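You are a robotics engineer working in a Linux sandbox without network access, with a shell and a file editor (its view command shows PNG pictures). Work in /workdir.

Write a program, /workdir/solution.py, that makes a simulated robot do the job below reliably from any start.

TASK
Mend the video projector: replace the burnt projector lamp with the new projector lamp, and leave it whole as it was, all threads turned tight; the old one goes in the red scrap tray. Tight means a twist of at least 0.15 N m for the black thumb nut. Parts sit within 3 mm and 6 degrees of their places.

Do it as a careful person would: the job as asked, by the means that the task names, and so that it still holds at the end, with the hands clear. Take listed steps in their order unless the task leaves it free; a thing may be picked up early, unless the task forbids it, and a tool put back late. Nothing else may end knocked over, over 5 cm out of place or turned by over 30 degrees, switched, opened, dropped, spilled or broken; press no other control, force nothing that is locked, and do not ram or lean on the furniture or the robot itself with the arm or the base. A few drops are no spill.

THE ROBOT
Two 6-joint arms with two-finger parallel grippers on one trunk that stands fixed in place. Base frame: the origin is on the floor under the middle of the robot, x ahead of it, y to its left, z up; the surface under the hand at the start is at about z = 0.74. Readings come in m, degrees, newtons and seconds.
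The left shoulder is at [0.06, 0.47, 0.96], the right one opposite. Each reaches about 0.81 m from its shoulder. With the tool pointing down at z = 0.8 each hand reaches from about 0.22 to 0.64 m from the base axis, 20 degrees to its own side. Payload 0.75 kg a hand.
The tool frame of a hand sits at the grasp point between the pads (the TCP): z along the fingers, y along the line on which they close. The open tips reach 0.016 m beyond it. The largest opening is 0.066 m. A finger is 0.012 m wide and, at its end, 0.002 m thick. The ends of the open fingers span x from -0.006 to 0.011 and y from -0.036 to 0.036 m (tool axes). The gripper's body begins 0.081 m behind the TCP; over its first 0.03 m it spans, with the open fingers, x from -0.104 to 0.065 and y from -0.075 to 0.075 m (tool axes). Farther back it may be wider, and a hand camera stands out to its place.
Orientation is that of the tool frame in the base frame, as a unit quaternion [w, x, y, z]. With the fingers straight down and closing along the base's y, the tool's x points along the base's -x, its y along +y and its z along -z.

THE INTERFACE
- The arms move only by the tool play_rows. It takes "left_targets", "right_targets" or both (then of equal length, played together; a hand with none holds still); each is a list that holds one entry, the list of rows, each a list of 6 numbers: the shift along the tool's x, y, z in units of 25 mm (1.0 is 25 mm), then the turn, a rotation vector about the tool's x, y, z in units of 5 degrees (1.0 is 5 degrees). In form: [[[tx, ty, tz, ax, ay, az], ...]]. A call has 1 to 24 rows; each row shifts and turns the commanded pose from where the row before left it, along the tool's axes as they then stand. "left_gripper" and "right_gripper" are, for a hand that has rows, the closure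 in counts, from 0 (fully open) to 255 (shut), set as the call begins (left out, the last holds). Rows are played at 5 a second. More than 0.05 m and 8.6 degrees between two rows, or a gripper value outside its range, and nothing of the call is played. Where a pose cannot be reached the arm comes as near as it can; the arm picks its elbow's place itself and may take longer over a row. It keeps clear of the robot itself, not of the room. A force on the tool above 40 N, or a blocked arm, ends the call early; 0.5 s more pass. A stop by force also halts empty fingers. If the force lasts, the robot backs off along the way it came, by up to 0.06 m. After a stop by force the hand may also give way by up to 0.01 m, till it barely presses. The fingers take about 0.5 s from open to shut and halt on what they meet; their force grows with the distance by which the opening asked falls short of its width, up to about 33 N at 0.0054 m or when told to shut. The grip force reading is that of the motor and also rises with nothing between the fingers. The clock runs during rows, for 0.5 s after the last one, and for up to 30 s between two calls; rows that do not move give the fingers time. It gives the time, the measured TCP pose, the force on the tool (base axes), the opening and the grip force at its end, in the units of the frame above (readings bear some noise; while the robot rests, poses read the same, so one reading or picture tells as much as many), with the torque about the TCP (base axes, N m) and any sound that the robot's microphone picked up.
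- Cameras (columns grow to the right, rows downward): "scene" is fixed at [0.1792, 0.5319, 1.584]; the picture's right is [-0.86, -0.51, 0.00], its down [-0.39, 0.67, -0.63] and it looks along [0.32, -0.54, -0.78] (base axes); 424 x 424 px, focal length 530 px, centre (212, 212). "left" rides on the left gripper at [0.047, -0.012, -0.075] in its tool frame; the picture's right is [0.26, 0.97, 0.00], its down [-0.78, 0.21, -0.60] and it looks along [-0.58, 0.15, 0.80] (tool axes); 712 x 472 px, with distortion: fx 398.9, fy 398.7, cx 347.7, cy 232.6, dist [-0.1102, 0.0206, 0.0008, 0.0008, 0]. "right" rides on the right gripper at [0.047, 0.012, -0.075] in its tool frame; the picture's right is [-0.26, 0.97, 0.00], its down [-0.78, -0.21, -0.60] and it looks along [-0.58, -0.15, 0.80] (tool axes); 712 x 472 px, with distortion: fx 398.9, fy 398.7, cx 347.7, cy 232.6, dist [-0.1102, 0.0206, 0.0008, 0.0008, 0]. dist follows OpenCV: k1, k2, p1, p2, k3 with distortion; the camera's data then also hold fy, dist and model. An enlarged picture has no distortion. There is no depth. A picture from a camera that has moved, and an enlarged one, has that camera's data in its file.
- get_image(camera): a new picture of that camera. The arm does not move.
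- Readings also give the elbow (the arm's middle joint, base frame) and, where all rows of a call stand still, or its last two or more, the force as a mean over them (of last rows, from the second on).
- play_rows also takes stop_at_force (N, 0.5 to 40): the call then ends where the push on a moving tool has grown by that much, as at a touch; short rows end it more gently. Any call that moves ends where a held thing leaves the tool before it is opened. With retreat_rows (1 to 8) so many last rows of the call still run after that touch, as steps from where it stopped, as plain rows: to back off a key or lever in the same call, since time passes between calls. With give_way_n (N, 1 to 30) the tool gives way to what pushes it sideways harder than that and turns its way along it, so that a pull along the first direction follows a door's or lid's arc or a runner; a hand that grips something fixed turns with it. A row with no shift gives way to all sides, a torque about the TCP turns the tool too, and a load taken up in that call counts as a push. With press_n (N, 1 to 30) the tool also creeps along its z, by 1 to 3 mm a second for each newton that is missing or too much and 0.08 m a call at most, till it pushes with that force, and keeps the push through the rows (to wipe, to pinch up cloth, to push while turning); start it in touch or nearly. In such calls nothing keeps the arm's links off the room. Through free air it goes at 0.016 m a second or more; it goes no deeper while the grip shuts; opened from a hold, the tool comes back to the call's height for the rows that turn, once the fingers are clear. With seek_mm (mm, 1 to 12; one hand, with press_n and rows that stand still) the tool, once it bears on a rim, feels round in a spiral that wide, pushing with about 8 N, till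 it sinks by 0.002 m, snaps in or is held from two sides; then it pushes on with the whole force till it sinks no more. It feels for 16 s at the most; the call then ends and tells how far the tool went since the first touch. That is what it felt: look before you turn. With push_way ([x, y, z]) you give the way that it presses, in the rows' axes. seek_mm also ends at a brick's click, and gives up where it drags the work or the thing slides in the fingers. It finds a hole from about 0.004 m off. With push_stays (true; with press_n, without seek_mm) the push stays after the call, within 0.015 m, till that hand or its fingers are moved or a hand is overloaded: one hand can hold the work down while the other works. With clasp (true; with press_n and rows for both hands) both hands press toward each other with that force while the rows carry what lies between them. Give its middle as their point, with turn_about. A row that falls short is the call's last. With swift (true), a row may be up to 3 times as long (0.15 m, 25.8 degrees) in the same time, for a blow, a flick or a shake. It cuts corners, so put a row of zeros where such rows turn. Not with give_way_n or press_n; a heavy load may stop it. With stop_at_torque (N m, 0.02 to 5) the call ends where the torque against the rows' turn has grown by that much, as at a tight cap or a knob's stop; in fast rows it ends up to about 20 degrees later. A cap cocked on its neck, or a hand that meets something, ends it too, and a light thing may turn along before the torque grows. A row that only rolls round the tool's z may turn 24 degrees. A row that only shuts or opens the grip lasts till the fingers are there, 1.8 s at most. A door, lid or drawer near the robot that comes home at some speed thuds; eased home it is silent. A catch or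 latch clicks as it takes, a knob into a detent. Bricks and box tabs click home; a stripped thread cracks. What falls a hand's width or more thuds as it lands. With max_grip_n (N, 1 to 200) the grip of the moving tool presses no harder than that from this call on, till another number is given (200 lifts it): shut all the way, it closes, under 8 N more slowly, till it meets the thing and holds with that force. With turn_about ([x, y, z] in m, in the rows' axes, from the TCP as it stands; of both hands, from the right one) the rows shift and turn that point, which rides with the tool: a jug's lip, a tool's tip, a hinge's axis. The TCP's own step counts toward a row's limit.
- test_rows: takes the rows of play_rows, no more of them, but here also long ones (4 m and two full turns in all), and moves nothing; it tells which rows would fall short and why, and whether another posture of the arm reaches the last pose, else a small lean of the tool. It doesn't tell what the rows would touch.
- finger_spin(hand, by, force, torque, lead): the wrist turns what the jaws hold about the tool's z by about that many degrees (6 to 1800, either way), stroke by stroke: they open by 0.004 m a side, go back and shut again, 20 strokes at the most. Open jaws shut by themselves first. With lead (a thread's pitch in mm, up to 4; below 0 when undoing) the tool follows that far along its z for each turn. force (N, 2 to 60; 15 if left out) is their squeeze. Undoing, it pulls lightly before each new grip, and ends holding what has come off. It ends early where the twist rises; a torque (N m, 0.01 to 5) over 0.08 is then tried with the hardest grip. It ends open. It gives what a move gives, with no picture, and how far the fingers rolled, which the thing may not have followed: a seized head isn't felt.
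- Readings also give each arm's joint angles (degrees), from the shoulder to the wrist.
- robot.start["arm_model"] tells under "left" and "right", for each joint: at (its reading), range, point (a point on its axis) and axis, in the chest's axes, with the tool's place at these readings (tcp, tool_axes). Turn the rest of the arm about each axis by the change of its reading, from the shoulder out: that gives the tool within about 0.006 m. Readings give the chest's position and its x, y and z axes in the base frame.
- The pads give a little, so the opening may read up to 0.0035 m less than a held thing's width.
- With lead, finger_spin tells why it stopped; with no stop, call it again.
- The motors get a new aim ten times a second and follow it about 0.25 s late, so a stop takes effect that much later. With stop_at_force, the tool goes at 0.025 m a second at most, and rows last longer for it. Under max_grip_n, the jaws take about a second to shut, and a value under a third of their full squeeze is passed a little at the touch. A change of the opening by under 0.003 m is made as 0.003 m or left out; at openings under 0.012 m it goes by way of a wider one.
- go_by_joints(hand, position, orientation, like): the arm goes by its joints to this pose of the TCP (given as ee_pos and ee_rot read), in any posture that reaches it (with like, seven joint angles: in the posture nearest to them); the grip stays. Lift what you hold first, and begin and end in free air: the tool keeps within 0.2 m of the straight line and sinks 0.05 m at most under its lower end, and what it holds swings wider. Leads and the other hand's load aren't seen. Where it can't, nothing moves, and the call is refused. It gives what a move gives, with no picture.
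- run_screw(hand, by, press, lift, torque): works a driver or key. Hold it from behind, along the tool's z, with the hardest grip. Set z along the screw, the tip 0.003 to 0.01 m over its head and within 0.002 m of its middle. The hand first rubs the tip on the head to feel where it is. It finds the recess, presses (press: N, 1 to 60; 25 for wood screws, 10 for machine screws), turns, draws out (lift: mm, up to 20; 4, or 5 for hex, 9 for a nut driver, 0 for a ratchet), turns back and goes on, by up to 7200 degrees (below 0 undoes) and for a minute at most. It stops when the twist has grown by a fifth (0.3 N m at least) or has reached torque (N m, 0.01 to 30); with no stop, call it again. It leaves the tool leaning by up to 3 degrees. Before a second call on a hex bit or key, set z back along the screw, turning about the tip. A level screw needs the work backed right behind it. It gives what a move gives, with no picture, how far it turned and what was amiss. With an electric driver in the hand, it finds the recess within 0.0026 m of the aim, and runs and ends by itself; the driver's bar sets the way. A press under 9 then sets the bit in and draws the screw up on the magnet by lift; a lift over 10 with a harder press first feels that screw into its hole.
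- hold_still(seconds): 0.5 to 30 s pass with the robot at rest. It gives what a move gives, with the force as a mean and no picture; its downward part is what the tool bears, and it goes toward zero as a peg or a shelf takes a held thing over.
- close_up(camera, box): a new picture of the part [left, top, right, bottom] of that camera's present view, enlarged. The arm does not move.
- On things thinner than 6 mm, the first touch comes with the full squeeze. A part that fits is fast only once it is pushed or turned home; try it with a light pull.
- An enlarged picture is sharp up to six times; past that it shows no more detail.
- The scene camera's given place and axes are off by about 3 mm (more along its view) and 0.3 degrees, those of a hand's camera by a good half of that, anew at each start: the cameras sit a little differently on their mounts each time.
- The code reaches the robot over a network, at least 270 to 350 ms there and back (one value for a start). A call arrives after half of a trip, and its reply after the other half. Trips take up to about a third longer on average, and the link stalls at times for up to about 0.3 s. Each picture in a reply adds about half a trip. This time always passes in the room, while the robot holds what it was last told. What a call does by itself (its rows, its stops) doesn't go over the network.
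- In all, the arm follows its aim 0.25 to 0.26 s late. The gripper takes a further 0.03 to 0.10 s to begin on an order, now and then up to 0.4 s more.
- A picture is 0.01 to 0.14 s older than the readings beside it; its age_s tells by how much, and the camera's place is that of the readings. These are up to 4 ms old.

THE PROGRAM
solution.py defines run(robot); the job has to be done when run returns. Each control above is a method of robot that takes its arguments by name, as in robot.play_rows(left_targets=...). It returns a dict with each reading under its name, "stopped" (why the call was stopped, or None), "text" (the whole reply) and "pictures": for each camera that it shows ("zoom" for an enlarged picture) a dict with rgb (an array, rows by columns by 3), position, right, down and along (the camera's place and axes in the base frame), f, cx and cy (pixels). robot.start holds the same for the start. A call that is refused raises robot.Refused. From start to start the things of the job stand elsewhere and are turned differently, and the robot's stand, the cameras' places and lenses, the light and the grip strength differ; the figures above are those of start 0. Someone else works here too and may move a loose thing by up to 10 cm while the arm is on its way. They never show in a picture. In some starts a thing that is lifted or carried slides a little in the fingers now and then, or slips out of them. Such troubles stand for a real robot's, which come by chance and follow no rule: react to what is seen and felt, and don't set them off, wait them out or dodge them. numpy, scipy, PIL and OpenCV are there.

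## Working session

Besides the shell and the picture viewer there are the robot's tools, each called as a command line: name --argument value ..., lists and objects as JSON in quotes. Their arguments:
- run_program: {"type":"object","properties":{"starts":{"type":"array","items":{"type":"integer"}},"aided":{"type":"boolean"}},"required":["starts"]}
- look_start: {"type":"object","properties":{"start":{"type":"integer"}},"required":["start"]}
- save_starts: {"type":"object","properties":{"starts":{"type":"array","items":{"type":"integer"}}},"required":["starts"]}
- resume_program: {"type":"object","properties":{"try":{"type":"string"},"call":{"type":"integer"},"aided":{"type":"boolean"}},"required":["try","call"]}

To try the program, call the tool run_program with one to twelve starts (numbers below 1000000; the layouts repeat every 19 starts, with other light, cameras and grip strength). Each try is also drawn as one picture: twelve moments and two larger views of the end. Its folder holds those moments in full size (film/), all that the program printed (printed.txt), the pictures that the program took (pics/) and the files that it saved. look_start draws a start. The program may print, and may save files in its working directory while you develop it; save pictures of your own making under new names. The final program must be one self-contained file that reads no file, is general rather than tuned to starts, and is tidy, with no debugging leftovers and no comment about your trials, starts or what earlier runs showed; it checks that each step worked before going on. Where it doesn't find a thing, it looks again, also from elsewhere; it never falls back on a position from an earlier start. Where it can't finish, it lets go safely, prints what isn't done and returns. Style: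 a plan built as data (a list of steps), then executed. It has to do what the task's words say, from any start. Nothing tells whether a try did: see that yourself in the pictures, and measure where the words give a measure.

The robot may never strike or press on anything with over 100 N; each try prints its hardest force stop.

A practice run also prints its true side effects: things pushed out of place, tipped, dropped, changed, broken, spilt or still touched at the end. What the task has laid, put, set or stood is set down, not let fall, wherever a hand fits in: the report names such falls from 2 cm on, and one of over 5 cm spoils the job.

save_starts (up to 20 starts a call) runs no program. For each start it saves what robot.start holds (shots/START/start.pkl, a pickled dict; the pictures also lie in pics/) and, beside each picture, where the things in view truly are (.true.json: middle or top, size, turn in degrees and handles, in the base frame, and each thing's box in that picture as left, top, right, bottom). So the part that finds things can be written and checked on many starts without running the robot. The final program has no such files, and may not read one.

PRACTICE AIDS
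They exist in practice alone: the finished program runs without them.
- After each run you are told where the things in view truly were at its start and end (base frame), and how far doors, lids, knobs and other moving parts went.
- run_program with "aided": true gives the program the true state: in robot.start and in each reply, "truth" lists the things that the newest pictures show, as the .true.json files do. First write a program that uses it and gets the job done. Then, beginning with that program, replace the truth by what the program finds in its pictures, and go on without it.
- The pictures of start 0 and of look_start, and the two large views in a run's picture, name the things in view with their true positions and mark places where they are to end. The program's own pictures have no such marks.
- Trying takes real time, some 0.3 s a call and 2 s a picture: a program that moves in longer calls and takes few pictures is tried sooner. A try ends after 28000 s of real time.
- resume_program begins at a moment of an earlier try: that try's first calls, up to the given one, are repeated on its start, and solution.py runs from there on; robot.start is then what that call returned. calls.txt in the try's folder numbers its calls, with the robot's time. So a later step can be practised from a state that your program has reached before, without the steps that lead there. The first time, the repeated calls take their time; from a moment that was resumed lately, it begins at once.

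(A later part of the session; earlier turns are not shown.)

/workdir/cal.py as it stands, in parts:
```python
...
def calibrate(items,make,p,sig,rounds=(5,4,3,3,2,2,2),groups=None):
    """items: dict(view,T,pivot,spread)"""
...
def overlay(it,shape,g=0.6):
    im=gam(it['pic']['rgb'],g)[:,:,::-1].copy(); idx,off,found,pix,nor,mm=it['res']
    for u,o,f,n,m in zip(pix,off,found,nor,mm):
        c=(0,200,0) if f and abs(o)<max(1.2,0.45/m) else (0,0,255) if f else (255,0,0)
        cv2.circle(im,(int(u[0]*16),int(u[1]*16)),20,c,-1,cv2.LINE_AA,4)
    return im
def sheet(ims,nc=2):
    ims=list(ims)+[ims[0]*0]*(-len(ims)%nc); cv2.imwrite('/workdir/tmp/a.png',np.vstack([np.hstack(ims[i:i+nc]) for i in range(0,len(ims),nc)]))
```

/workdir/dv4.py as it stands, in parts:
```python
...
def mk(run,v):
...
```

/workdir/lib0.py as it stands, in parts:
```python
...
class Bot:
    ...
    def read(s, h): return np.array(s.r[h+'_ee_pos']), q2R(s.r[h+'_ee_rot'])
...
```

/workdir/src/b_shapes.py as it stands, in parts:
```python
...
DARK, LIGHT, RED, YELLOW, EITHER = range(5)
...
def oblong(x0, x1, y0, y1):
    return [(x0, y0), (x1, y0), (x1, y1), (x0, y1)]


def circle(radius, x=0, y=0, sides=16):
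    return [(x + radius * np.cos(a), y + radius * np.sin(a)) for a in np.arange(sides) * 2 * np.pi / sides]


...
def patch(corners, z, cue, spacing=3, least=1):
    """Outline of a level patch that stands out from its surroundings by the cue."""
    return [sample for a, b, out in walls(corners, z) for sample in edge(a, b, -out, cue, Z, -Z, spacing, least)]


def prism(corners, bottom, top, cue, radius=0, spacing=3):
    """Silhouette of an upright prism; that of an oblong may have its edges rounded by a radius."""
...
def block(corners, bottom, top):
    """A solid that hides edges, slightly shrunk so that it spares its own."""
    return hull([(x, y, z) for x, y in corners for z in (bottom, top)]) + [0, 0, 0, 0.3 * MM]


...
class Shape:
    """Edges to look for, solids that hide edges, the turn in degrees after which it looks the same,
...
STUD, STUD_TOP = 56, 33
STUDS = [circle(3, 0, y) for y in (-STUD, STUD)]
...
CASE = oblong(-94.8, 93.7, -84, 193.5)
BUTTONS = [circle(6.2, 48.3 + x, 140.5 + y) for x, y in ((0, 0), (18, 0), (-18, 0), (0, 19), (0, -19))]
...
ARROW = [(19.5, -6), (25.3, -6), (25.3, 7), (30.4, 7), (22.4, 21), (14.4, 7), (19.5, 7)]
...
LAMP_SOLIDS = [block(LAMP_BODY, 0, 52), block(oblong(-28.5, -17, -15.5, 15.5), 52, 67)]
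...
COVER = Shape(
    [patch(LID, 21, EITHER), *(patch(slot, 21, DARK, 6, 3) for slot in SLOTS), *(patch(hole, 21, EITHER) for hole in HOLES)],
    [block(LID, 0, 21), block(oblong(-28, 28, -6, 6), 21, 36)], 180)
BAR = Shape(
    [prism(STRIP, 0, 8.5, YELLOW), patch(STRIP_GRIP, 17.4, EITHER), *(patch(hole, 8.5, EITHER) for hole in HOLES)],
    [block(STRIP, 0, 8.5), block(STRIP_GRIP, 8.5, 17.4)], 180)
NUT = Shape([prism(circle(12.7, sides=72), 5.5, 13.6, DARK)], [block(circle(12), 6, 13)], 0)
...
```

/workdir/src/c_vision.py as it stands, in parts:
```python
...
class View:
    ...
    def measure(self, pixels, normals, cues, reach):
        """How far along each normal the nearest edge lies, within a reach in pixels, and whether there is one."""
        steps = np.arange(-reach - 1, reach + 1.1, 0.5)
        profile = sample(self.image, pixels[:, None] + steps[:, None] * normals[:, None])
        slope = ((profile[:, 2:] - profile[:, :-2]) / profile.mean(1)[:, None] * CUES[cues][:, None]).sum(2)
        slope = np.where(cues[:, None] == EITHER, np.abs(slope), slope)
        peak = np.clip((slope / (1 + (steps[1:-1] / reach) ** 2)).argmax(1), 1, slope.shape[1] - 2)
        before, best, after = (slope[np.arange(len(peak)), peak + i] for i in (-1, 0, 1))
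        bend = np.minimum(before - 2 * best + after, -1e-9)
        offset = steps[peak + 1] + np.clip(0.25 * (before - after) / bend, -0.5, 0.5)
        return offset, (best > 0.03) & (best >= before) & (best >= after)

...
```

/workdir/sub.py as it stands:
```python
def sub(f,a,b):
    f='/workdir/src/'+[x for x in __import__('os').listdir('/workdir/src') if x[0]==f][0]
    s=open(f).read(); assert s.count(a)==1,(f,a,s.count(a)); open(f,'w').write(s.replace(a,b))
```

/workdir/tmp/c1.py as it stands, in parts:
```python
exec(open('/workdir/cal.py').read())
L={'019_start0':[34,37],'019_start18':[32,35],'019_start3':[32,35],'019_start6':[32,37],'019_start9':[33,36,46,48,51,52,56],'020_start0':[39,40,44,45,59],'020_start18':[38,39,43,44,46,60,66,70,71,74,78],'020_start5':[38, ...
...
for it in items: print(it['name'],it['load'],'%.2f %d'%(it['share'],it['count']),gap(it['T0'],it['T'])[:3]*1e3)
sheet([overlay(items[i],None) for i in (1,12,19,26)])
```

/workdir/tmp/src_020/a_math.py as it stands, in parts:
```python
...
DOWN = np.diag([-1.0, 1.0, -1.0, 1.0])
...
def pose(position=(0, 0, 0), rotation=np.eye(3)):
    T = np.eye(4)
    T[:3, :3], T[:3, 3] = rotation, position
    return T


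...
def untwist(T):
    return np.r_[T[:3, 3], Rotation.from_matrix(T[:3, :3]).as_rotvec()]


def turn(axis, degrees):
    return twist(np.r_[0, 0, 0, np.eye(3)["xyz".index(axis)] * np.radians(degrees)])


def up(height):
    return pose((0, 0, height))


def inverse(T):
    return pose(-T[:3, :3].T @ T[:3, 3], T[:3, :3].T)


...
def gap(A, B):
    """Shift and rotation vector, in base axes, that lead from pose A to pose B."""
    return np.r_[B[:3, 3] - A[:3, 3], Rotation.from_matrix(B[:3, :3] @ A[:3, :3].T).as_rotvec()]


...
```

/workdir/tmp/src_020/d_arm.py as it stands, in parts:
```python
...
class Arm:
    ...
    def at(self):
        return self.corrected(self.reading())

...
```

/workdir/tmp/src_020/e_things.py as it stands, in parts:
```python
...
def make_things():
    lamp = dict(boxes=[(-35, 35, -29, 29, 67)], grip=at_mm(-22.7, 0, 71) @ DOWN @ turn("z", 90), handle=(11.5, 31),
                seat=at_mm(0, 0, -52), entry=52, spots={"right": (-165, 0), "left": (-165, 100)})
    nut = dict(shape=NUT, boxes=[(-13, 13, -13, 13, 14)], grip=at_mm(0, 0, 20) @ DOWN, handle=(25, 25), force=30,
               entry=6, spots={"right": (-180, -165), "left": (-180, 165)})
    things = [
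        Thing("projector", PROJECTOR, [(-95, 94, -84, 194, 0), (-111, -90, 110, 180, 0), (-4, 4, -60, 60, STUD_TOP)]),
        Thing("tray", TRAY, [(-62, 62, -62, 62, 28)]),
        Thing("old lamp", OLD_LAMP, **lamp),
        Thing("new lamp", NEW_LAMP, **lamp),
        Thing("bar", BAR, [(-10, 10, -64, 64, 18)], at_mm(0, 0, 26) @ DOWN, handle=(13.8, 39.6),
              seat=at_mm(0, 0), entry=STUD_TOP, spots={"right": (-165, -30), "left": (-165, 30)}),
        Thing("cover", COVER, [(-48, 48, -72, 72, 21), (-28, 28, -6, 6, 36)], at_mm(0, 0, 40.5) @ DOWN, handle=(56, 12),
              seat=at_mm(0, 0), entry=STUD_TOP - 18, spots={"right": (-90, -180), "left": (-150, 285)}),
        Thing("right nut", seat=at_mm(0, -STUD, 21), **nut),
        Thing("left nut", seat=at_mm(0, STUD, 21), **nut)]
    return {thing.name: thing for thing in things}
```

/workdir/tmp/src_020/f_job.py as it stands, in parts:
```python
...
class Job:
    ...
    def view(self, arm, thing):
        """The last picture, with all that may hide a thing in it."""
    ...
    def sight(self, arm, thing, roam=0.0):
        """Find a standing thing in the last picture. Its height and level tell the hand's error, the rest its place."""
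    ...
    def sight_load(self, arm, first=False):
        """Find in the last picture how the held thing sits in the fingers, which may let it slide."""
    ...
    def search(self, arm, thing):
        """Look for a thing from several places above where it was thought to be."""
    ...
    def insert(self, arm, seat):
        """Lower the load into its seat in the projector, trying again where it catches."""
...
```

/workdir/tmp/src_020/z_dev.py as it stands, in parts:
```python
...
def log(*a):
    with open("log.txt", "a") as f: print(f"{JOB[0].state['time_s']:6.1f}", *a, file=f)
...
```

View /workdir/tmp/a.png

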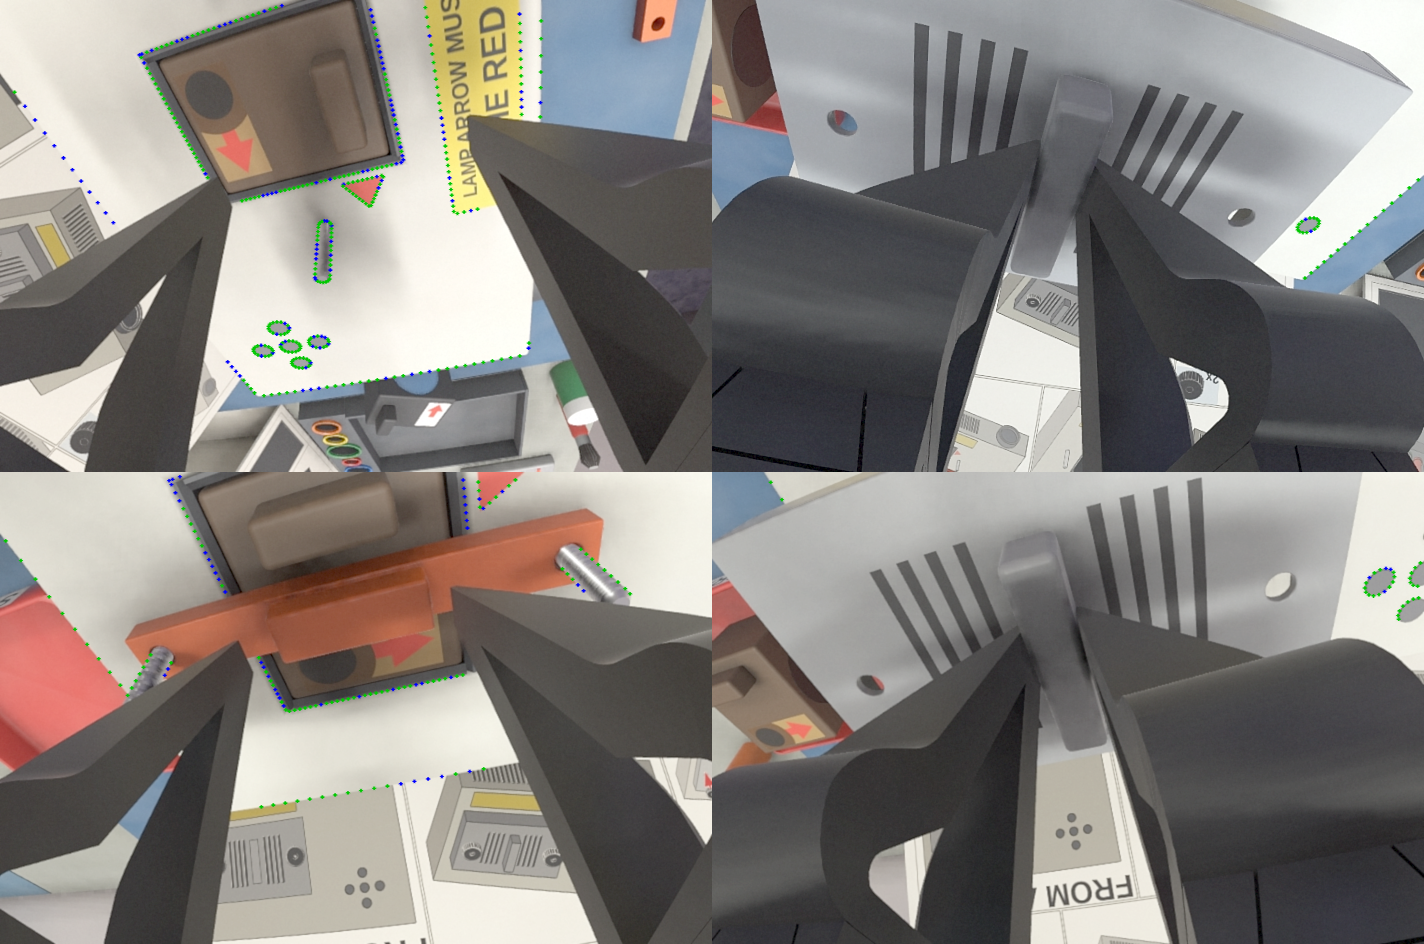

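```bash
cd /workdir && cat > tmp/e3.py <<'E'
import sys; sys.path.insert(0,'/workdir')
from sub import sub
sub('c','''        peak = np.clip((slope / (1 + (steps[1:-1] / reach) ** 2)).argmax(1), 1, slope.shape[1] - 2)
        before, best, after = (slope[np.arange(len(peak)), peak + i] for i in (-1, 0, 1))
''','''        crests = slope[:, 1:-1] * (slope[:, 1:-1] >= np.maximum(slope[:, :-2], slope[:, 2:]))
        peak = (crests / (1 + (steps[2:-2] / reach) ** 2)).argmax(1) + 1
        before, best, after = (slope[np.arange(len(peak)), peak + i] for i in (-1, 0, 1))
''')
E
python3 tmp/e3.py; sed -i 's/for i in (1,12,19,26)/for i in (1,17,22,39)/' tmp/c1.py; time python3 tmp/c1.py
```

```text
50
8 share 0.782 count 163.9
6 share 0.900 count 191.8
5 share 0.907 count 194.7
4 share 0.907 count 194.4
3 share 0.911 count 194.8
3 share 0.910 count 194.7
2 share 0.908 count 194.3
2 share 0.909 count 194.6
2 share 0.910 count 194.4
cx0=-95.07(0.20) cx1=95.35(0.31) cy0=-85.51(0.24) cy1=195.30(0.42) cz0=-74.24(3.79) cr=3.71(0.50) rx=-0.20(0.05) ry=0.04(0.03) ra=39.73(0.05) rb=33.56(0.04) rz0=-0.65(0.31) rz=-0.96(0.12) tx=-22.00(0.04) tw=9.02(0.06) ty0=36.86(0.05) ty1=51.31(0.12) lx0=-86.75(0.08) lx1=-56.90(0.05) ly0=-64.80(0.25) ly1=64.89(0.14) br=6.16(0.03) bx=48.19(0.18) by=140.23(0.35) bdx=18.02(0.08) bdy=19.01(0.09) bz=-0.27(0.25) sr=2.95(0.02) sz=31.68(0.11)
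('019_start0', 34) None 0.90 175 [ 0.09 -0.04  0.40]
('019_start0', 37) None 0.94 347 [ 0.32  0.29 -0.11]
('019_start18', 32) None 0.90 162 [ 0.06 -0.03  0.41]
('019_start18', 35) None 0.93 355 [ 0.29  0.27 -0.09]
('019_start3', 32) None 0.92 182 [ 0.03 -0.01  0.42]
('019_start3', 35) None 0.92 353 [ 0.30  0.30 -0.11]
('019_start6', 32) None 0.79 143 [0.04 0.02 0.41]
('019_start6', 37) None 0.92 346 [ 0.26  0.26 -0.16]
('019_start9', 33) None 0.91 199 [ 0.17 -0.04  0.28]
('019_start9', 36) None 0.94 341 [ 0.29  0.36 -0.00]
('019_start9', 46) new lamp 0.97 129 [ 0.48 -0.17  0.16]
('019_start9', 48) new lamp 0.83 115 [0.54 0.75 0.18]
('019_start9', 51) bar 0.92 220 [-0.08 -0.66  2.88]
('019_start9', 52) bar 0.92 194 [ 0.10 -0.21  1.31]
('019_start9', 56) cover 1.00 31 [0.12 0.62 0.02]
('020_start0', 39) None 0.85 152 [ 0.11 -0.02  0.36]
('020_start0', 40) None 0.89 127 [ 0.05 -0.03  0.52]
('020_start0', 44) None 0.91 331 [ 0.29  0.26 -0.04]
('020_start0', 45) None 0.94 254 [0.29 0.25 0.12]
('020_start0', 59) new lamp 0.92 125 [ 0.47 -0.02  1.70]
('020_start18', 38) None 0.91 153 [ 0.07 -0.00  0.37]
('020_start18', 39) None 0.92 122 [ 0.03 -0.03  0.54]
('020_start18', 43) None 0.94 350 [ 0.28  0.26 -0.04]
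('020_start18', 44) None 0.95 258 [0.33 0.30 0.11]
('020_start18', 46) None 0.94 265 [0.28 0.27 0.08]
('020_start18', 60) new lamp 0.94 126 [ 0.27  0.30 -0.05]
('020_start18', 66) None 0.92 351 [ 0.33  0.26 -0.09]
('020_start18', 70) bar 0.84 132 [-0.06  0.15  0.57]
('020_start18', 71) bar 0.78 151 [ 0.45  0.57 -0.40]
('020_start18', 74) None 0.93 179 [ 0.05 -0.04  0.41]
('020_start18', 78) cover 1.00 32 [ 0.06 -0.09  0.31]
('020_start5', 38) None 0.89 172 [ 0.32  0.10 -0.24]
('020_start5', 39) None 0.94 133 [ 0.52  0.07 -0.05]
('020_start5', 43) None 0.91 237 [ 0.23 -0.41  0.03]
('020_start5', 44) None 0.88 182 [ 0.29 -0.42  0.18]
('020_start5', 60) new lamp 0.97 123 [ 0.09 -0.36  0.38]
('020_start5', 63) None 0.95 253 [ 0.23 -0.43  0.06]
('020_start5', 67) bar 0.87 180 [ 0.20  0.47 -1.79]
('020_start5', 68) bar 0.87 151 [ 0.35  0.47 -1.67]
('020_start5', 69) None 0.92 199 [ 0.31  0.03 -0.16]
('020_start6', 39) None 0.82 135 [ 0.05 -0.00  0.36]
('020_start6', 40) None 0.89 115 [ 0.08 -0.02  0.49]
('020_start6', 44) None 0.93 339 [ 0.31  0.23 -0.01]
('020_start6', 45) None 0.91 253 [0.33 0.24 0.10]
('020_start6', 58) new lamp 0.98 116 [ 0.37  0.27 -0.11]
('020_start6', 60) None 0.92 343 [ 0.34  0.21 -0.08]
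('020_start6', 66) bar 0.84 105 [-0.11  0.03  0.60]
('020_start6', 67) bar 0.87 109 [ 0.08 -0.05  0.36]
('020_start6', 68) None 0.85 159 [0.01 0.03 0.51]
('020_start6', 72) cover 1.00 18 [ 0.20 -0.05  0.18]
real	1m2.070s
user	0m57.684s
sys	0m1.377s
```

View /workdir/tmp/a.png

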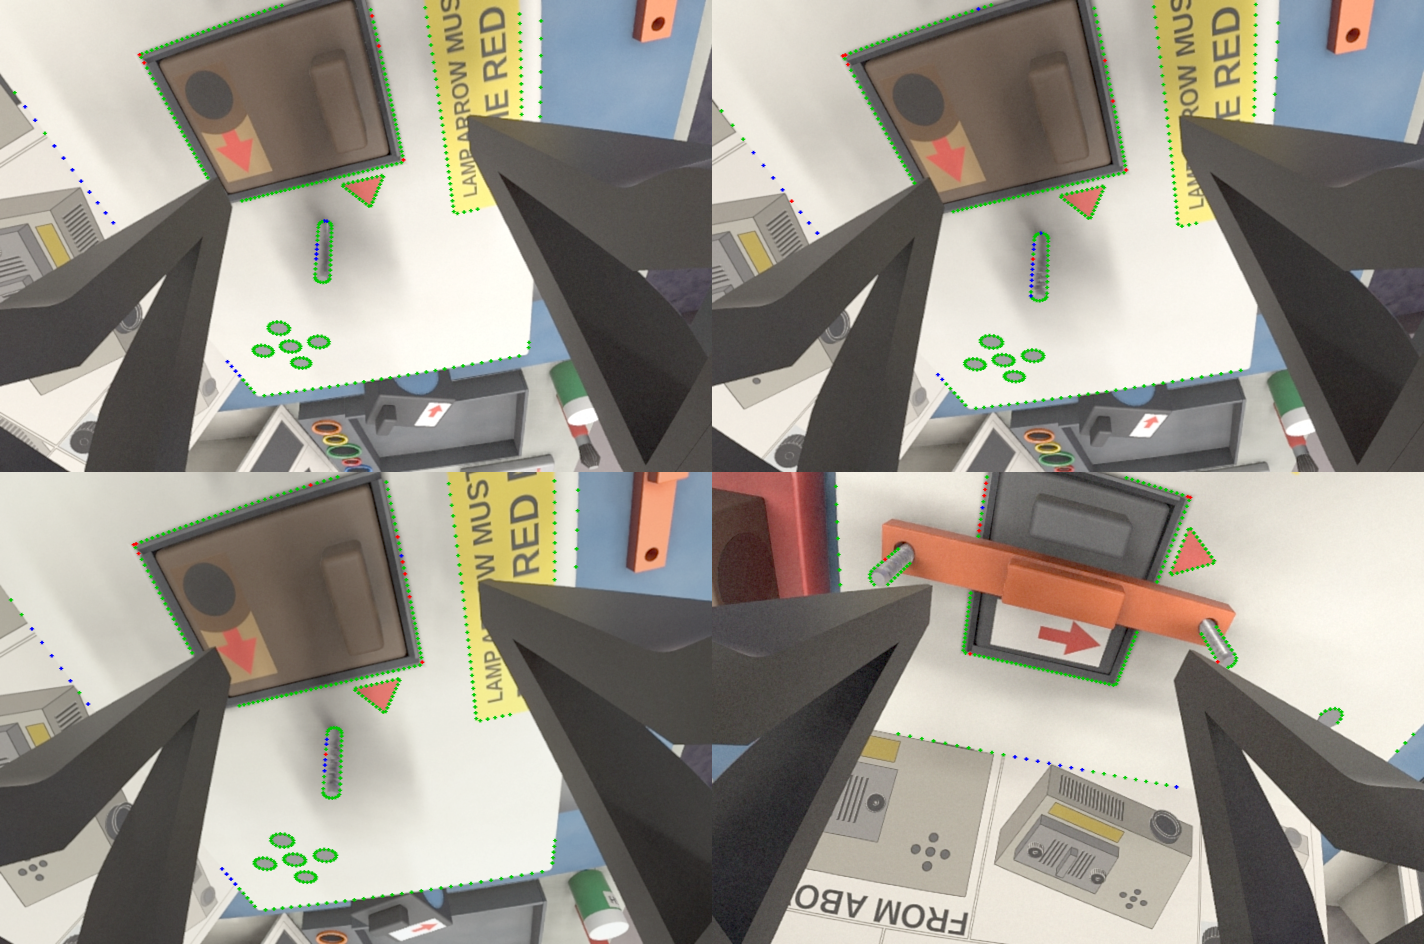

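```bash
cd /workdir && cat > tmp/e4.py <<'E'
import sys; sys.path.insert(0,'/workdir')
from sub import sub
sub('b','CASE = oblong(-94.8, 93.7, -84, 193.5)\n','')
sub('b','circle(6.2, 48.3 + x, 140.5 + y)','circle(6.2, 48.2 + x, 140.2 + y)')
sub('b','''    [patch(CASE, 0, LIGHT, 6), patch(oblong(-39.6, 39.3, -33.3, 33.3), 0, DARK, 2),
     patch([(-30.8, 36.8), (-12.7, 36.8), (-21.7, 51.4)], 0, RED, 2), patch(oblong(-86.4, -56.6, -65, 65), 0, YELLOW),
     *(patch(button, 0, DARK) for button in BUTTONS), *(prism(stud, 0, STUD_TOP - 1, EITHER) for stud in STUDS)],
    [block(CASE, -78, 0)])''','''    [prism(oblong(-95.2, 95.2, -85.4, 195.3), -74, 0, LIGHT, 3.7, 6), patch(oblong(-39.8, 39.6, -33.55, 33.55), -0.9, DARK, 2),
     patch([(-31, 36.9), (-13, 36.9), (-22, 51.3)], 0, RED, 2), patch(oblong(-86.8, -56.9, -64.9, 64.9), 0, YELLOW),
     *(patch(button, 0, DARK) for button in BUTTONS), *(prism(stud, 0, 31.7, EITHER) for stud in STUDS)],
    [block(oblong(-92, 92, -82, 192), -70, -1)])''')
E
python3 tmp/e4.py; cat >> cal.py <<'E'
import re
def collect(name,skip=lambda run,v:False,every=1):
    items=[]
    for d in sorted(glob.glob('/workdir/runs/019_*')+glob.glob('/workdir/runs/02*')):
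        seen=set(); k=0
        for l in open(d+'/log.txt'):
            m=re.search(r'v(\d+) (sight .|load) ('+name+r')',l)
            if not m: continue
            v=int(m.group(1)); run=d.split('/')[-1]
            if v in seen or skip(run,v) or 'FAIL' in l: continue
            seen.add(v); k+=1
            if k%every: continue
            j,a=mk(d,v); t=j.things[m.group(3)]
            if t.local is None: continue
            load=m.group(2)=='load'
            ok=j.sight_load(a,True) if load else j.sight(a,t) or j.sight(a,t,0.13)
            if ok: items.append(dict(name=(run,v),view=j.view(a,t),T=t.at(),pivot=a.at()@up(0.01) if load else pose(a.at()[:3,3]),spread=(3,0.3,3,0.7,2,1) if load else (5,5,1.5,1,1,2),pic=j.picture,load=load,tool=a.at()))
    print(len(items)); return items
E
cat > tmp/c2.py <<'E'
exec(open('/workdir/cal.py').read())
items=collect('new lamp',lambda r,v:(r=='020_start0' and v>59) or (r=='020_start18' and v>60) or (r=='020_start5' and v>60) or (r=='020_start6' and v>57) or (r=='019_start18' and v>50) or (r=='019_start9' and v>45))
def make(p):
    A=[(p['ax']-p['as'],p['ay0']),(p['ax']+p['as'],p['ay0']),(p['ax']+p['as'],p['ay1']),(p['ax']+p['ah'],p['ay1']),(p['ax'],p['ay2']),(p['ax']-p['ah'],p['ay1']),(p['ax']-p['as'],p['ay1'])]
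    return Shape([prism(oblong(-p['a'],p['a'],-p['b'],p['b']),0,p['h'],DARK,p['r']),patch(oblong(p['lx0'],p['lx1'],p['ly0'],p['ly1']),p['h']+p['lz'],LIGHT,2),patch(A,p['h']+p['lz'],RED,2)],[block(oblong(-33,33,-27,27),2,50),LAMP_SOLIDS[1]])
p=dict(a=35,b=29,h=52,r=2,lx0=12.2,lx1=32.6,ly0=-23.3,ly1=23.3,lz=0.2,ax=22.4,ah=8,ay0=-4.7,ay1=7.6,ay2=21); p['as']=2.85
p=calibrate(items,make,p,dict(a=0.1,b=0.1,h=0.3,lz=0.3),(6,5,4,3,3,2,2,2))
for it in items: print(it['name'],it['load'],'%.2f %d'%(it['share'],it['count']),gap(it['T0'],it['T'])[:3]*1e3,np.degrees(gap(it['T0'],it['T'])[3:]), untwist(inverse(it['tool']@DOWN@turn('z',-90))@it['T'])*[1e3,1e3,1e3,57.3,57.3,57.3] if it['load'] else '')
ld_=[i for i in items if i['load']]; st=[i for i in items if not i['load']]
sheet([overlay(i,None) for i in (ld_[2],ld_[-1],st[-1],st[-5])])
E
time python3 tmp/c2.py
```

```text
51
6 share 0.874 count 144.7
5 share 0.917 count 151.3
4 share 0.917 count 151.3
3 share 0.917 count 151.2
3 share 0.918 count 151.3
2 share 0.918 count 151.3
2 share 0.918 count 151.3
2 share 0.917 count 151.2
a=35.17(0.05) b=29.09(0.05) h=52.31(0.18) r=1.44(0.22) lx0=12.00(0.05) lx1=32.24(0.07) ly0=-23.13(0.06) ly1=23.14(0.06) lz=0.29(0.11) ax=22.10(0.06) ah=8.02(0.06) ay0=-4.62(0.06) ay1=7.38(0.05) ay2=21.20(0.10) as=2.85(0.02)
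('019_start0', 3) False 0.99 202 [-0.52  0.17  0.32] [-0.19 -0.19 -0.07] 
('019_start18', 2) False 0.95 204 [-0.22  0.08  1.17] [-0.38 -0.31 -0.06] 
('019_start18', 44) False 0.93 183 [-0.12  0.02  0.59] [0.34 0.16 0.23] 
('019_start18', 45) False 0.91 177 [-0.17  0.10  0.58] [0.44 0.16 0.26] 
('019_start18', 46) True 0.83 109 [-0.10  0.10 -0.25] [ 0.11 -0.09  0.03] [-22.88  -0.25 -69.10   0.02  -0.68 179.74]
('019_start18', 47) True 0.77 103 [ 0.17  0.07 -0.22] [ 0.23 -0.16  0.11] [-22.86  -0.23 -69.24  -0.16  -0.63 179.85]
('019_start18', 48) False 0.95 185 [ 0.05 -0.06  0.22] [-0.03 -0.15 -0.28] 
('019_start18', 49) False 0.94 183 [-0.06 -0.04 -0.05] [0.22 0.22 0.00] 
('019_start18', 50) True 0.81 88 [-0.39 -0.14  0.17] [ 0.15  0.36 -0.08] [ 23.15   0.49 -68.71   0.36  -0.34   0.11]
('019_start3', 2) False 0.91 195 [-0.41 -0.17  1.13] [-0.65  0.06 -0.09] 
('019_start5', 3) False 0.98 211 [-0.45  0.20  0.92] [-0.09 -0.28  0.13] 
('019_start6', 2) False 0.93 200 [-0.38  0.00  0.34] [-0.19 -0.05 -0.24] 
('019_start9', 3) False 1.00 215 [-0.44  0.14  0.76] [-0.18 -0.12  0.04] 
('019_start9', 43) False 0.94 187 [ 0.42 -0.02  0.62] [ 0.13 -0.84  0.12] 
('019_start9', 44) False 0.95 184 [-0.04  0.10  0.43] [0.28 0.04 0.30] 
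('019_start9', 45) True 0.88 127 [ 0.02  0.33 -0.33] [ 0.20 -0.11  0.18] [ -24.35   -2.08  -71.31   -1.94   -4.55 -179.59]
('020_start0', 4) False 0.97 196 [-0.83 -0.28  1.71] [-0.06 -0.52 -0.09] 
('020_start0', 51) False 1.00 115 [0.19 0.13 0.34] [ 0.10 -0.23 -0.29] 
('020_start0', 52) False 1.00 106 [0.38 0.50 0.45] [ 0.26 -0.30 -0.23] 
('020_start0', 53) True 1.00 106 [ 0.40 -0.02  0.46] [-0.46 -0.26  0.15] [ 22.57  -0.49 -70.77  -0.75   0.47  -0.21]
('020_start0', 54) True 0.90 95 [-0.36 -0.09  0.45] [0.39 0.33 0.23] [ 22.67  -0.50 -70.61  -0.69   0.34  -0.21]
('020_start0', 55) False 0.98 140 [-0.06 -0.50  0.54] [-0.08  0.09 -0.13] 
('020_start0', 56) False 0.91 178 [ 0.09 -0.10  0.02] [ 0.17 -0.04 -0.08] 
('020_start0', 57) False 0.93 135 [-0.39 -0.19  0.02] [0.16 0.55 0.14] 
('020_start0', 58) True 0.89 103 [ 0.14 -0.12 -0.24] [ 0.17 -0.09 -0.02] [ 22.67  -3.12 -72.24  -2.94   0.18   0.26]
('020_start0', 59) True 0.91 106 [ 0.01 -0.12 -0.12] [ 0.23 -0.04  0.00] [ 20.67  -3.39 -70.57  -2.93   1.69   0.13]
('020_start18', 2) False 0.95 204 [-0.22  0.07  1.24] [-0.39 -0.35 -0.07] 
('020_start18', 52) False 0.92 181 [-0.12  0.03  0.64] [0.41 0.16 0.20] 
('020_start18', 53) False 0.91 142 [-0.10  0.04  0.51] [0.34 0.16 0.30] 
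('020_start18', 54) True 0.82 108 [-0.11  0.14 -0.27] [ 0.12 -0.07  0.06] [ -22.77    0.22  -69.62    0.18    0.58 -179.99]
('020_start18', 55) True 0.81 106 [ 0.16  0.05 -0.22] [-0.11 -0.11  0.11] [ -22.77    0.24  -69.70    0.24    0.51 -179.97]
('020_start18', 56) False 0.88 171 [0.07 0.07 0.56] [-0.04 -0.39  0.23] 
('020_start18', 57) False 0.93 190 [-0.49 -0.12  0.34] [ 0.07  0.58 -0.10] 
('020_start18', 58) False 0.93 125 [-0.07 -0.04  0.30] [ 0.10  0.02 -0.30] 
('020_start18', 59) True 0.90 97 [ 0.13 -0.04 -0.28] [ 0.20 -0.00 -0.02] [ 22.83   0.58 -70.60   0.42   0.07  -0.15]
('020_start18', 60) True 0.94 101 [ 0.18 -0.04 -0.32] [ 0.16 -0.08 -0.04] [ 22.89   0.65 -70.85   0.40   0.15  -0.12]
('020_start5', 3) False 0.97 176 [-0.30  0.23  1.31] [-0.51 -0.01  0.00] 
('020_start5', 56) False 0.88 164 [-0.18 -0.06  0.59] [0.20 0.02 0.31] 
('020_start5', 57) False 0.85 170 [-0.06  0.04  0.50] [ 0.21 -0.01  0.27] 
('020_start5', 58) False 0.82 143 [-0.03  0.01  0.35] [0.22 0.02 0.36] 
('020_start5', 59) True 0.89 119 [-0.07  0.16 -0.23] [ 0.08 -0.06  0.06] [-22.92  -0.63 -70.22  -0.04   1.00 179.87]
('020_start5', 60) True 0.91 122 [ 0.18  0.09 -0.25] [-0.04 -0.12  0.10] [-22.99  -0.59 -70.46  -0.08   1.04 179.86]
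('020_start6', 2) False 0.93 199 [-0.37  0.02  0.35] [-0.16 -0.05 -0.20] 
('020_start6', 50) False 0.93 178 [0.02 0.06 0.56] [-0.07 -0.40  0.21] 
('020_start6', 51) False 0.93 161 [0.09 0.03 0.46] [-0.03 -0.43  0.26] 
('020_start6', 52) True 0.90 120 [ 0.21  0.01 -0.26] [-0.09 -0.09  0.11] [ -23.24    0.54  -71.52   -0.32   -0.06 -179.78]
('020_start6', 53) True 0.87 116 [ 0.16  0.07 -0.19] [-0.09 -0.14  0.09] [ -23.13    0.59  -71.43   -0.28    0.07 -179.85]
('020_start6', 54) False 0.94 185 [0.11 0.09 0.50] [ 0.09 -0.32  0.28] 
('020_start6', 55) False 0.95 173 [0.22 0.02 0.09] [ 0.18 -0.19 -0.12] 
('020_start6', 56) False 0.99 133 [-0.00 -0.00  0.18] [ 0.16  0.06 -0.22] 
('020_start6', 57) True 0.90 95 [-0.08 -0.03 -0.09] [ 0.22  0.12 -0.04] [ 22.28   0.01 -69.77   0.19   0.53  -0.35]
real	0m45.595s
user	0m42.877s
sys	0m0.980s
```

View /workdir/tmp/a.png

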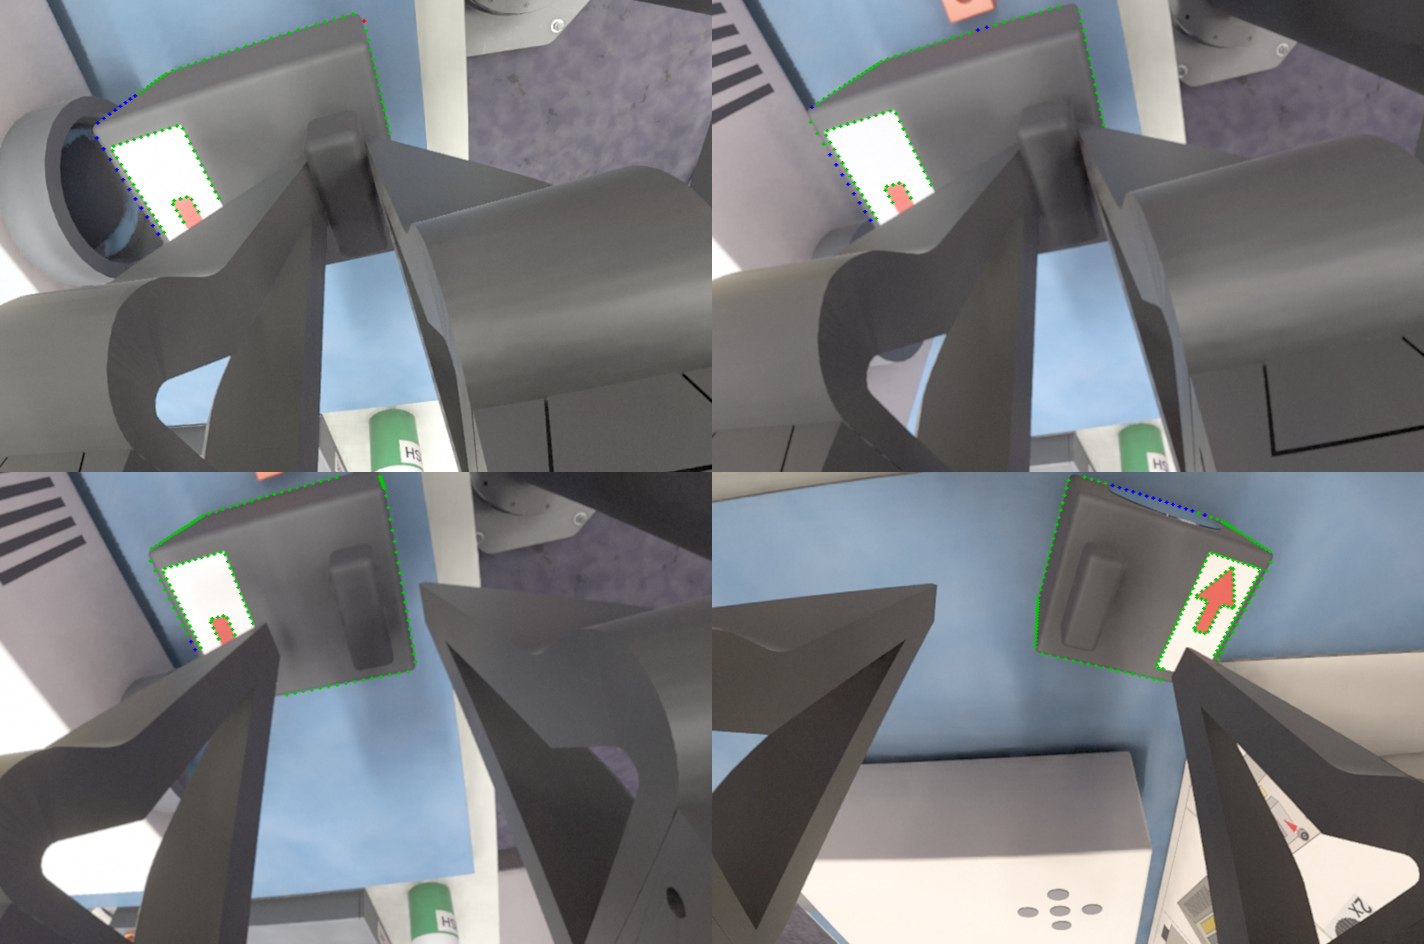

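```bash
cd /workdir && cat > tmp/e5.py <<'E'
import sys; sys.path.insert(0,'/workdir')
from sub import sub
sub('b','''ARROW = [(19.5, -6), (25.3, -6), (25.3, 7), (30.4, 7), (22.4, 21), (14.4, 7), (19.5, 7)]
LAMP_BODY = oblong(-35, 35, -29, 29)
LAMP_SOLIDS = [block(LAMP_BODY, 0, 52), block(oblong(-28.5, -17, -15.5, 15.5), 52, 67)]
''','''ARROW = [(19.2, -4.6), (24.9, -4.6), (24.9, 7.4), (30.1, 7.4), (22.1, 21.2), (14.1, 7.4), (19.2, 7.4)]
LAMP_BODY = oblong(-35.1, 35.1, -29.1, 29.1)
LAMP_SOLIDS = [block(oblong(-34, 34, -28, 28), 1, 51), block(oblong(-28.5, -17, -15.5, 15.5), 52, 67)]
''')
sub('b','''[prism(LAMP_BODY, 0, 52, DARK), patch(oblong(12.2, 32.6, -23.3, 23.3), 52, LIGHT, 2), patch(ARROW, 52, RED, 2)],''',
'''[prism(LAMP_BODY, 0, 52.2, DARK, 1.5), patch(oblong(12, 32.2, -23.1, 23.1), 52.5, LIGHT, 2), patch(ARROW, 52.5, RED, 2)],''')
E
python3 tmp/e5.py; cat > tmp/c3.py <<'E'
exec(open('/workdir/cal.py').read())
items=collect('old lamp')
def make(p):
    A=[(p['ax']-p['as'],p['ay0']),(p['ax']+p['as'],p['ay0']),(p['ax']+p['as'],p['ay1']),(p['ax']+p['ah'],p['ay1']),(p['ax'],p['ay2']),(p['ax']-p['ah'],p['ay1']),(p['ax']-p['as'],p['ay1'])]
    return Shape([prism(LAMP_BODY,0,52.2,EITHER,1.5),patch(circle(p['cr'],p['cx'],p['cy']),52.5,DARK),patch(A,52.5,RED,2)],LAMP_SOLIDS)
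p=dict(cr=8.8,cx=22.1,cy=-12.5,ax=22.1,ah=8,ay0=1,ay1=7.4,ay2=21.2); p['as']=2.85
p=calibrate(items,make,p,dict(),(8,6,5,4,3,3,2,2,2))
print(' '.join('%.2f'%it['share'] for it in items))
ims=[overlay(i,None) for i in (items[2],items[-1])]
items=collect('bar')
def make(p):
    S=oblong(-p['a'],p['a'],-p['b'],p['b']); G=oblong(-p['ga'],p['ga'],-p['gb'],p['gb'])
    return Shape([prism(S,0,p['h'],YELLOW,p['r']),patch(G,p['gh'],EITHER),*(patch(circle(p['hr'],0,y),p['h'],EITHER) for y in (-56,56))],BAR.solids)
p=dict(a=7.8,b=63.8,h=8.5,r=0.3,ga=6.9,gb=19.8,gh=17.4,hr=3.7)
p=calibrate(items,make,p,dict(r=0.5),(5,4,3,3,2,2,2))
print(' '.join('%.2f'%it['share'] for it in items))
ims+=[overlay(i,None) for i in (items[2],items[-1])]
sheet(ims)
E
cat > tmp/c4.py <<'E'
exec(open('/workdir/cal.py').read())
items=collect('cover',every=6)
def make(p):
    L=oblong(-p['a'],p['a'],-p['b'],p['b']); S=[oblong(-p['sa'],p['sa'],s*(p['s0']+i*p['sd'])-p['sb'],s*(p['s0']+i*p['sd'])+p['sb']) for s in (-1,1) for i in range(4)]
    return Shape([patch(L,21+p['z'],EITHER),*(patch(s,21,DARK,6,3) for s in S),*(patch(circle(p['hr'],0,y),21+p['hz'],EITHER) for y in (-56,56))],[block(oblong(-47,47,-71,71),0,20),COVER.solids[1]])
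p=dict(a=47.8,b=72,z=0,sa=29.9,sb=1.5,s0=15,sd=7,hr=3.7,hz=0)
p=calibrate(items,make,p,dict(sd=0.02),(4,3,3,2,2,2))
print(' '.join('%.2f'%it['share'] for it in items))
ims=[overlay(i,None) for i in (items[2],items[-1])]
items=collect('tray')
def make(p): return Shape([patch(oblong(-p['a'],p['a'],-p['a'],p['a']),28,RED,4)],[])
p=calibrate(items,make,dict(a=61.2),{},(3,2,2))
print(' '.join('%.2f'%it['share'] for it in items))
ims+=[overlay(items[-1],None)]
items=collect('(?:right|left) nut',every=2)
def make(p): return Shape([prism(circle(p['r'],sides=72),p['z0'],p['z1'],DARK)],NUT.solids)
p=calibrate(items,make,dict(r=12.7,z0=5.5,z1=13.6),dict(z1=0.3),(3,2,2))
print(' '.join('%.2f'%it['share'] for it in items))
ims+=[overlay(items[-1],None)]
sheet(ims); os.rename('tmp/a.png','tmp/b.png')
E
(python3 tmp/c4.py > tmp/c4.txt 2>&1 &) ; sleep 20; python3 tmp/c3.py; sleep 45; cat tmp/c4.txt
```

```text
29
8 share 0.884 count 87.0
6 share 0.964 count 93.3
5 share 0.974 count 94.0
4 share 0.975 count 94.1
3 share 0.974 count 94.0
3 share 0.973 count 94.0
2 share 0.973 count 94.0
2 share 0.974 count 94.0
2 share 0.973 count 94.0
cr=9.03(0.03) cx=22.55(0.05) cy=-12.94(0.06) ax=22.02(0.06) ah=8.12(0.12) ay0=2.09(0.09) ay1=7.28(0.10) ay2=21.17(0.20) as=2.90(0.07)
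0.97 0.98 0.99 0.98 0.96 1.00 0.99 0.93 0.99 0.96 0.84 0.99 1.00 0.99 1.00 1.00 0.97 0.99 0.97 1.00 1.00 0.99 0.99 0.96 0.93 0.98 0.97 0.95 0.95
51
5 share 0.903 count 110.1
4 share 0.949 count 107.1
3 share 0.939 count 114.0
3 share 0.945 count 106.0
2 share 0.939 count 114.0
2 share 0.945 count 113.7
2 share 0.950 count 109.3
a=7.90(0.06) b=63.77(0.09) h=8.62(0.09) r=0.10(0.20) ga=6.74(0.02) gb=19.65(0.06) gh=17.01(0.11) hr=3.71(0.02)
0.99 0.98 0.91 0.97 0.99 1.00 0.95 0.94 0.82 0.77 0.74 0.74 0.74 0.92 0.98 0.90 0.98 0.99 0.99 0.91 0.99 0.91 0.97 0.98 0.99 0.98 0.99 0.99 0.99 1.00 0.99 1.00 0.97 0.94 0.96 1.00 1.00 1.00 0.97 0.98 0.99 0.97 0.89 0.99 0.98 0.99 0.99 0.95 1.00 0.93 0.94
60
4 share 0.924 count 159.7
3 share 0.927 count 160.0
3 share 0.927 count 160.0
2 share 0.927 count 160.0
2 share 0.926 count 159.9
2 share 0.926 count 159.9
a=47.81(0.04) b=71.90(0.06) z=-0.21(0.04) sa=30.00(0.03) sb=1.49(0.01) s0=14.99(0.02) sd=6.99(0.01) hr=3.95(0.03) hz=-0.30(0.08)
0.95 0.93 0.95 0.99 0.95 0.96 0.98 0.98 0.96 0.90 0.90 1.00 0.86 0.94 0.95 0.96 0.88 0.99 0.96 0.88 0.88 0.99 0.65 0.96 0.94 0.87 0.94 0.96 0.90 0.95 0.97 0.96 0.95 0.94 0.97 1.00 0.87 0.96 0.94 0.90 0.86 0.93 0.90 0.92 0.97 0.99 0.91 0.96 0.84 0.95 1.00 0.83 0.94 0.97 0.82 0.84 0.88 0.89 0.89 0.91
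27
3 share 0.889 count 64.2
2 share 0.892 count 64.4
2 share 0.889 count 64.3
a=61.26(0.10)
0.85 0.89 0.81 0.88 0.85 0.84 0.77 0.74 0.92 0.87 0.85 0.87 0.92 0.85 0.95 0.94 0.96 0.85 0.94 0.94 0.97 0.88 0.91 0.97 0.85 0.93 0.97
41
3 share 0.971 count 51.7
2 share 0.970 count 51.5
2 share 0.972 count 51.6
r=12.75(0.05) z0=5.76(0.30) z1=13.55(0.26)
1.00 1.00 1.00 0.98 0.97 0.98 0.92 0.98 0.93 0.98 1.00 1.00 0.98 0.96 0.96 0.99 0.92 0.94 0.97 0.95 0.99 0.98 1.00 0.97 1.00 1.00 0.99 1.00 0.98 1.00 0.95 1.00 0.98 1.00 0.99 1.00 1.00 0.85 0.96 0.86 0.95
```

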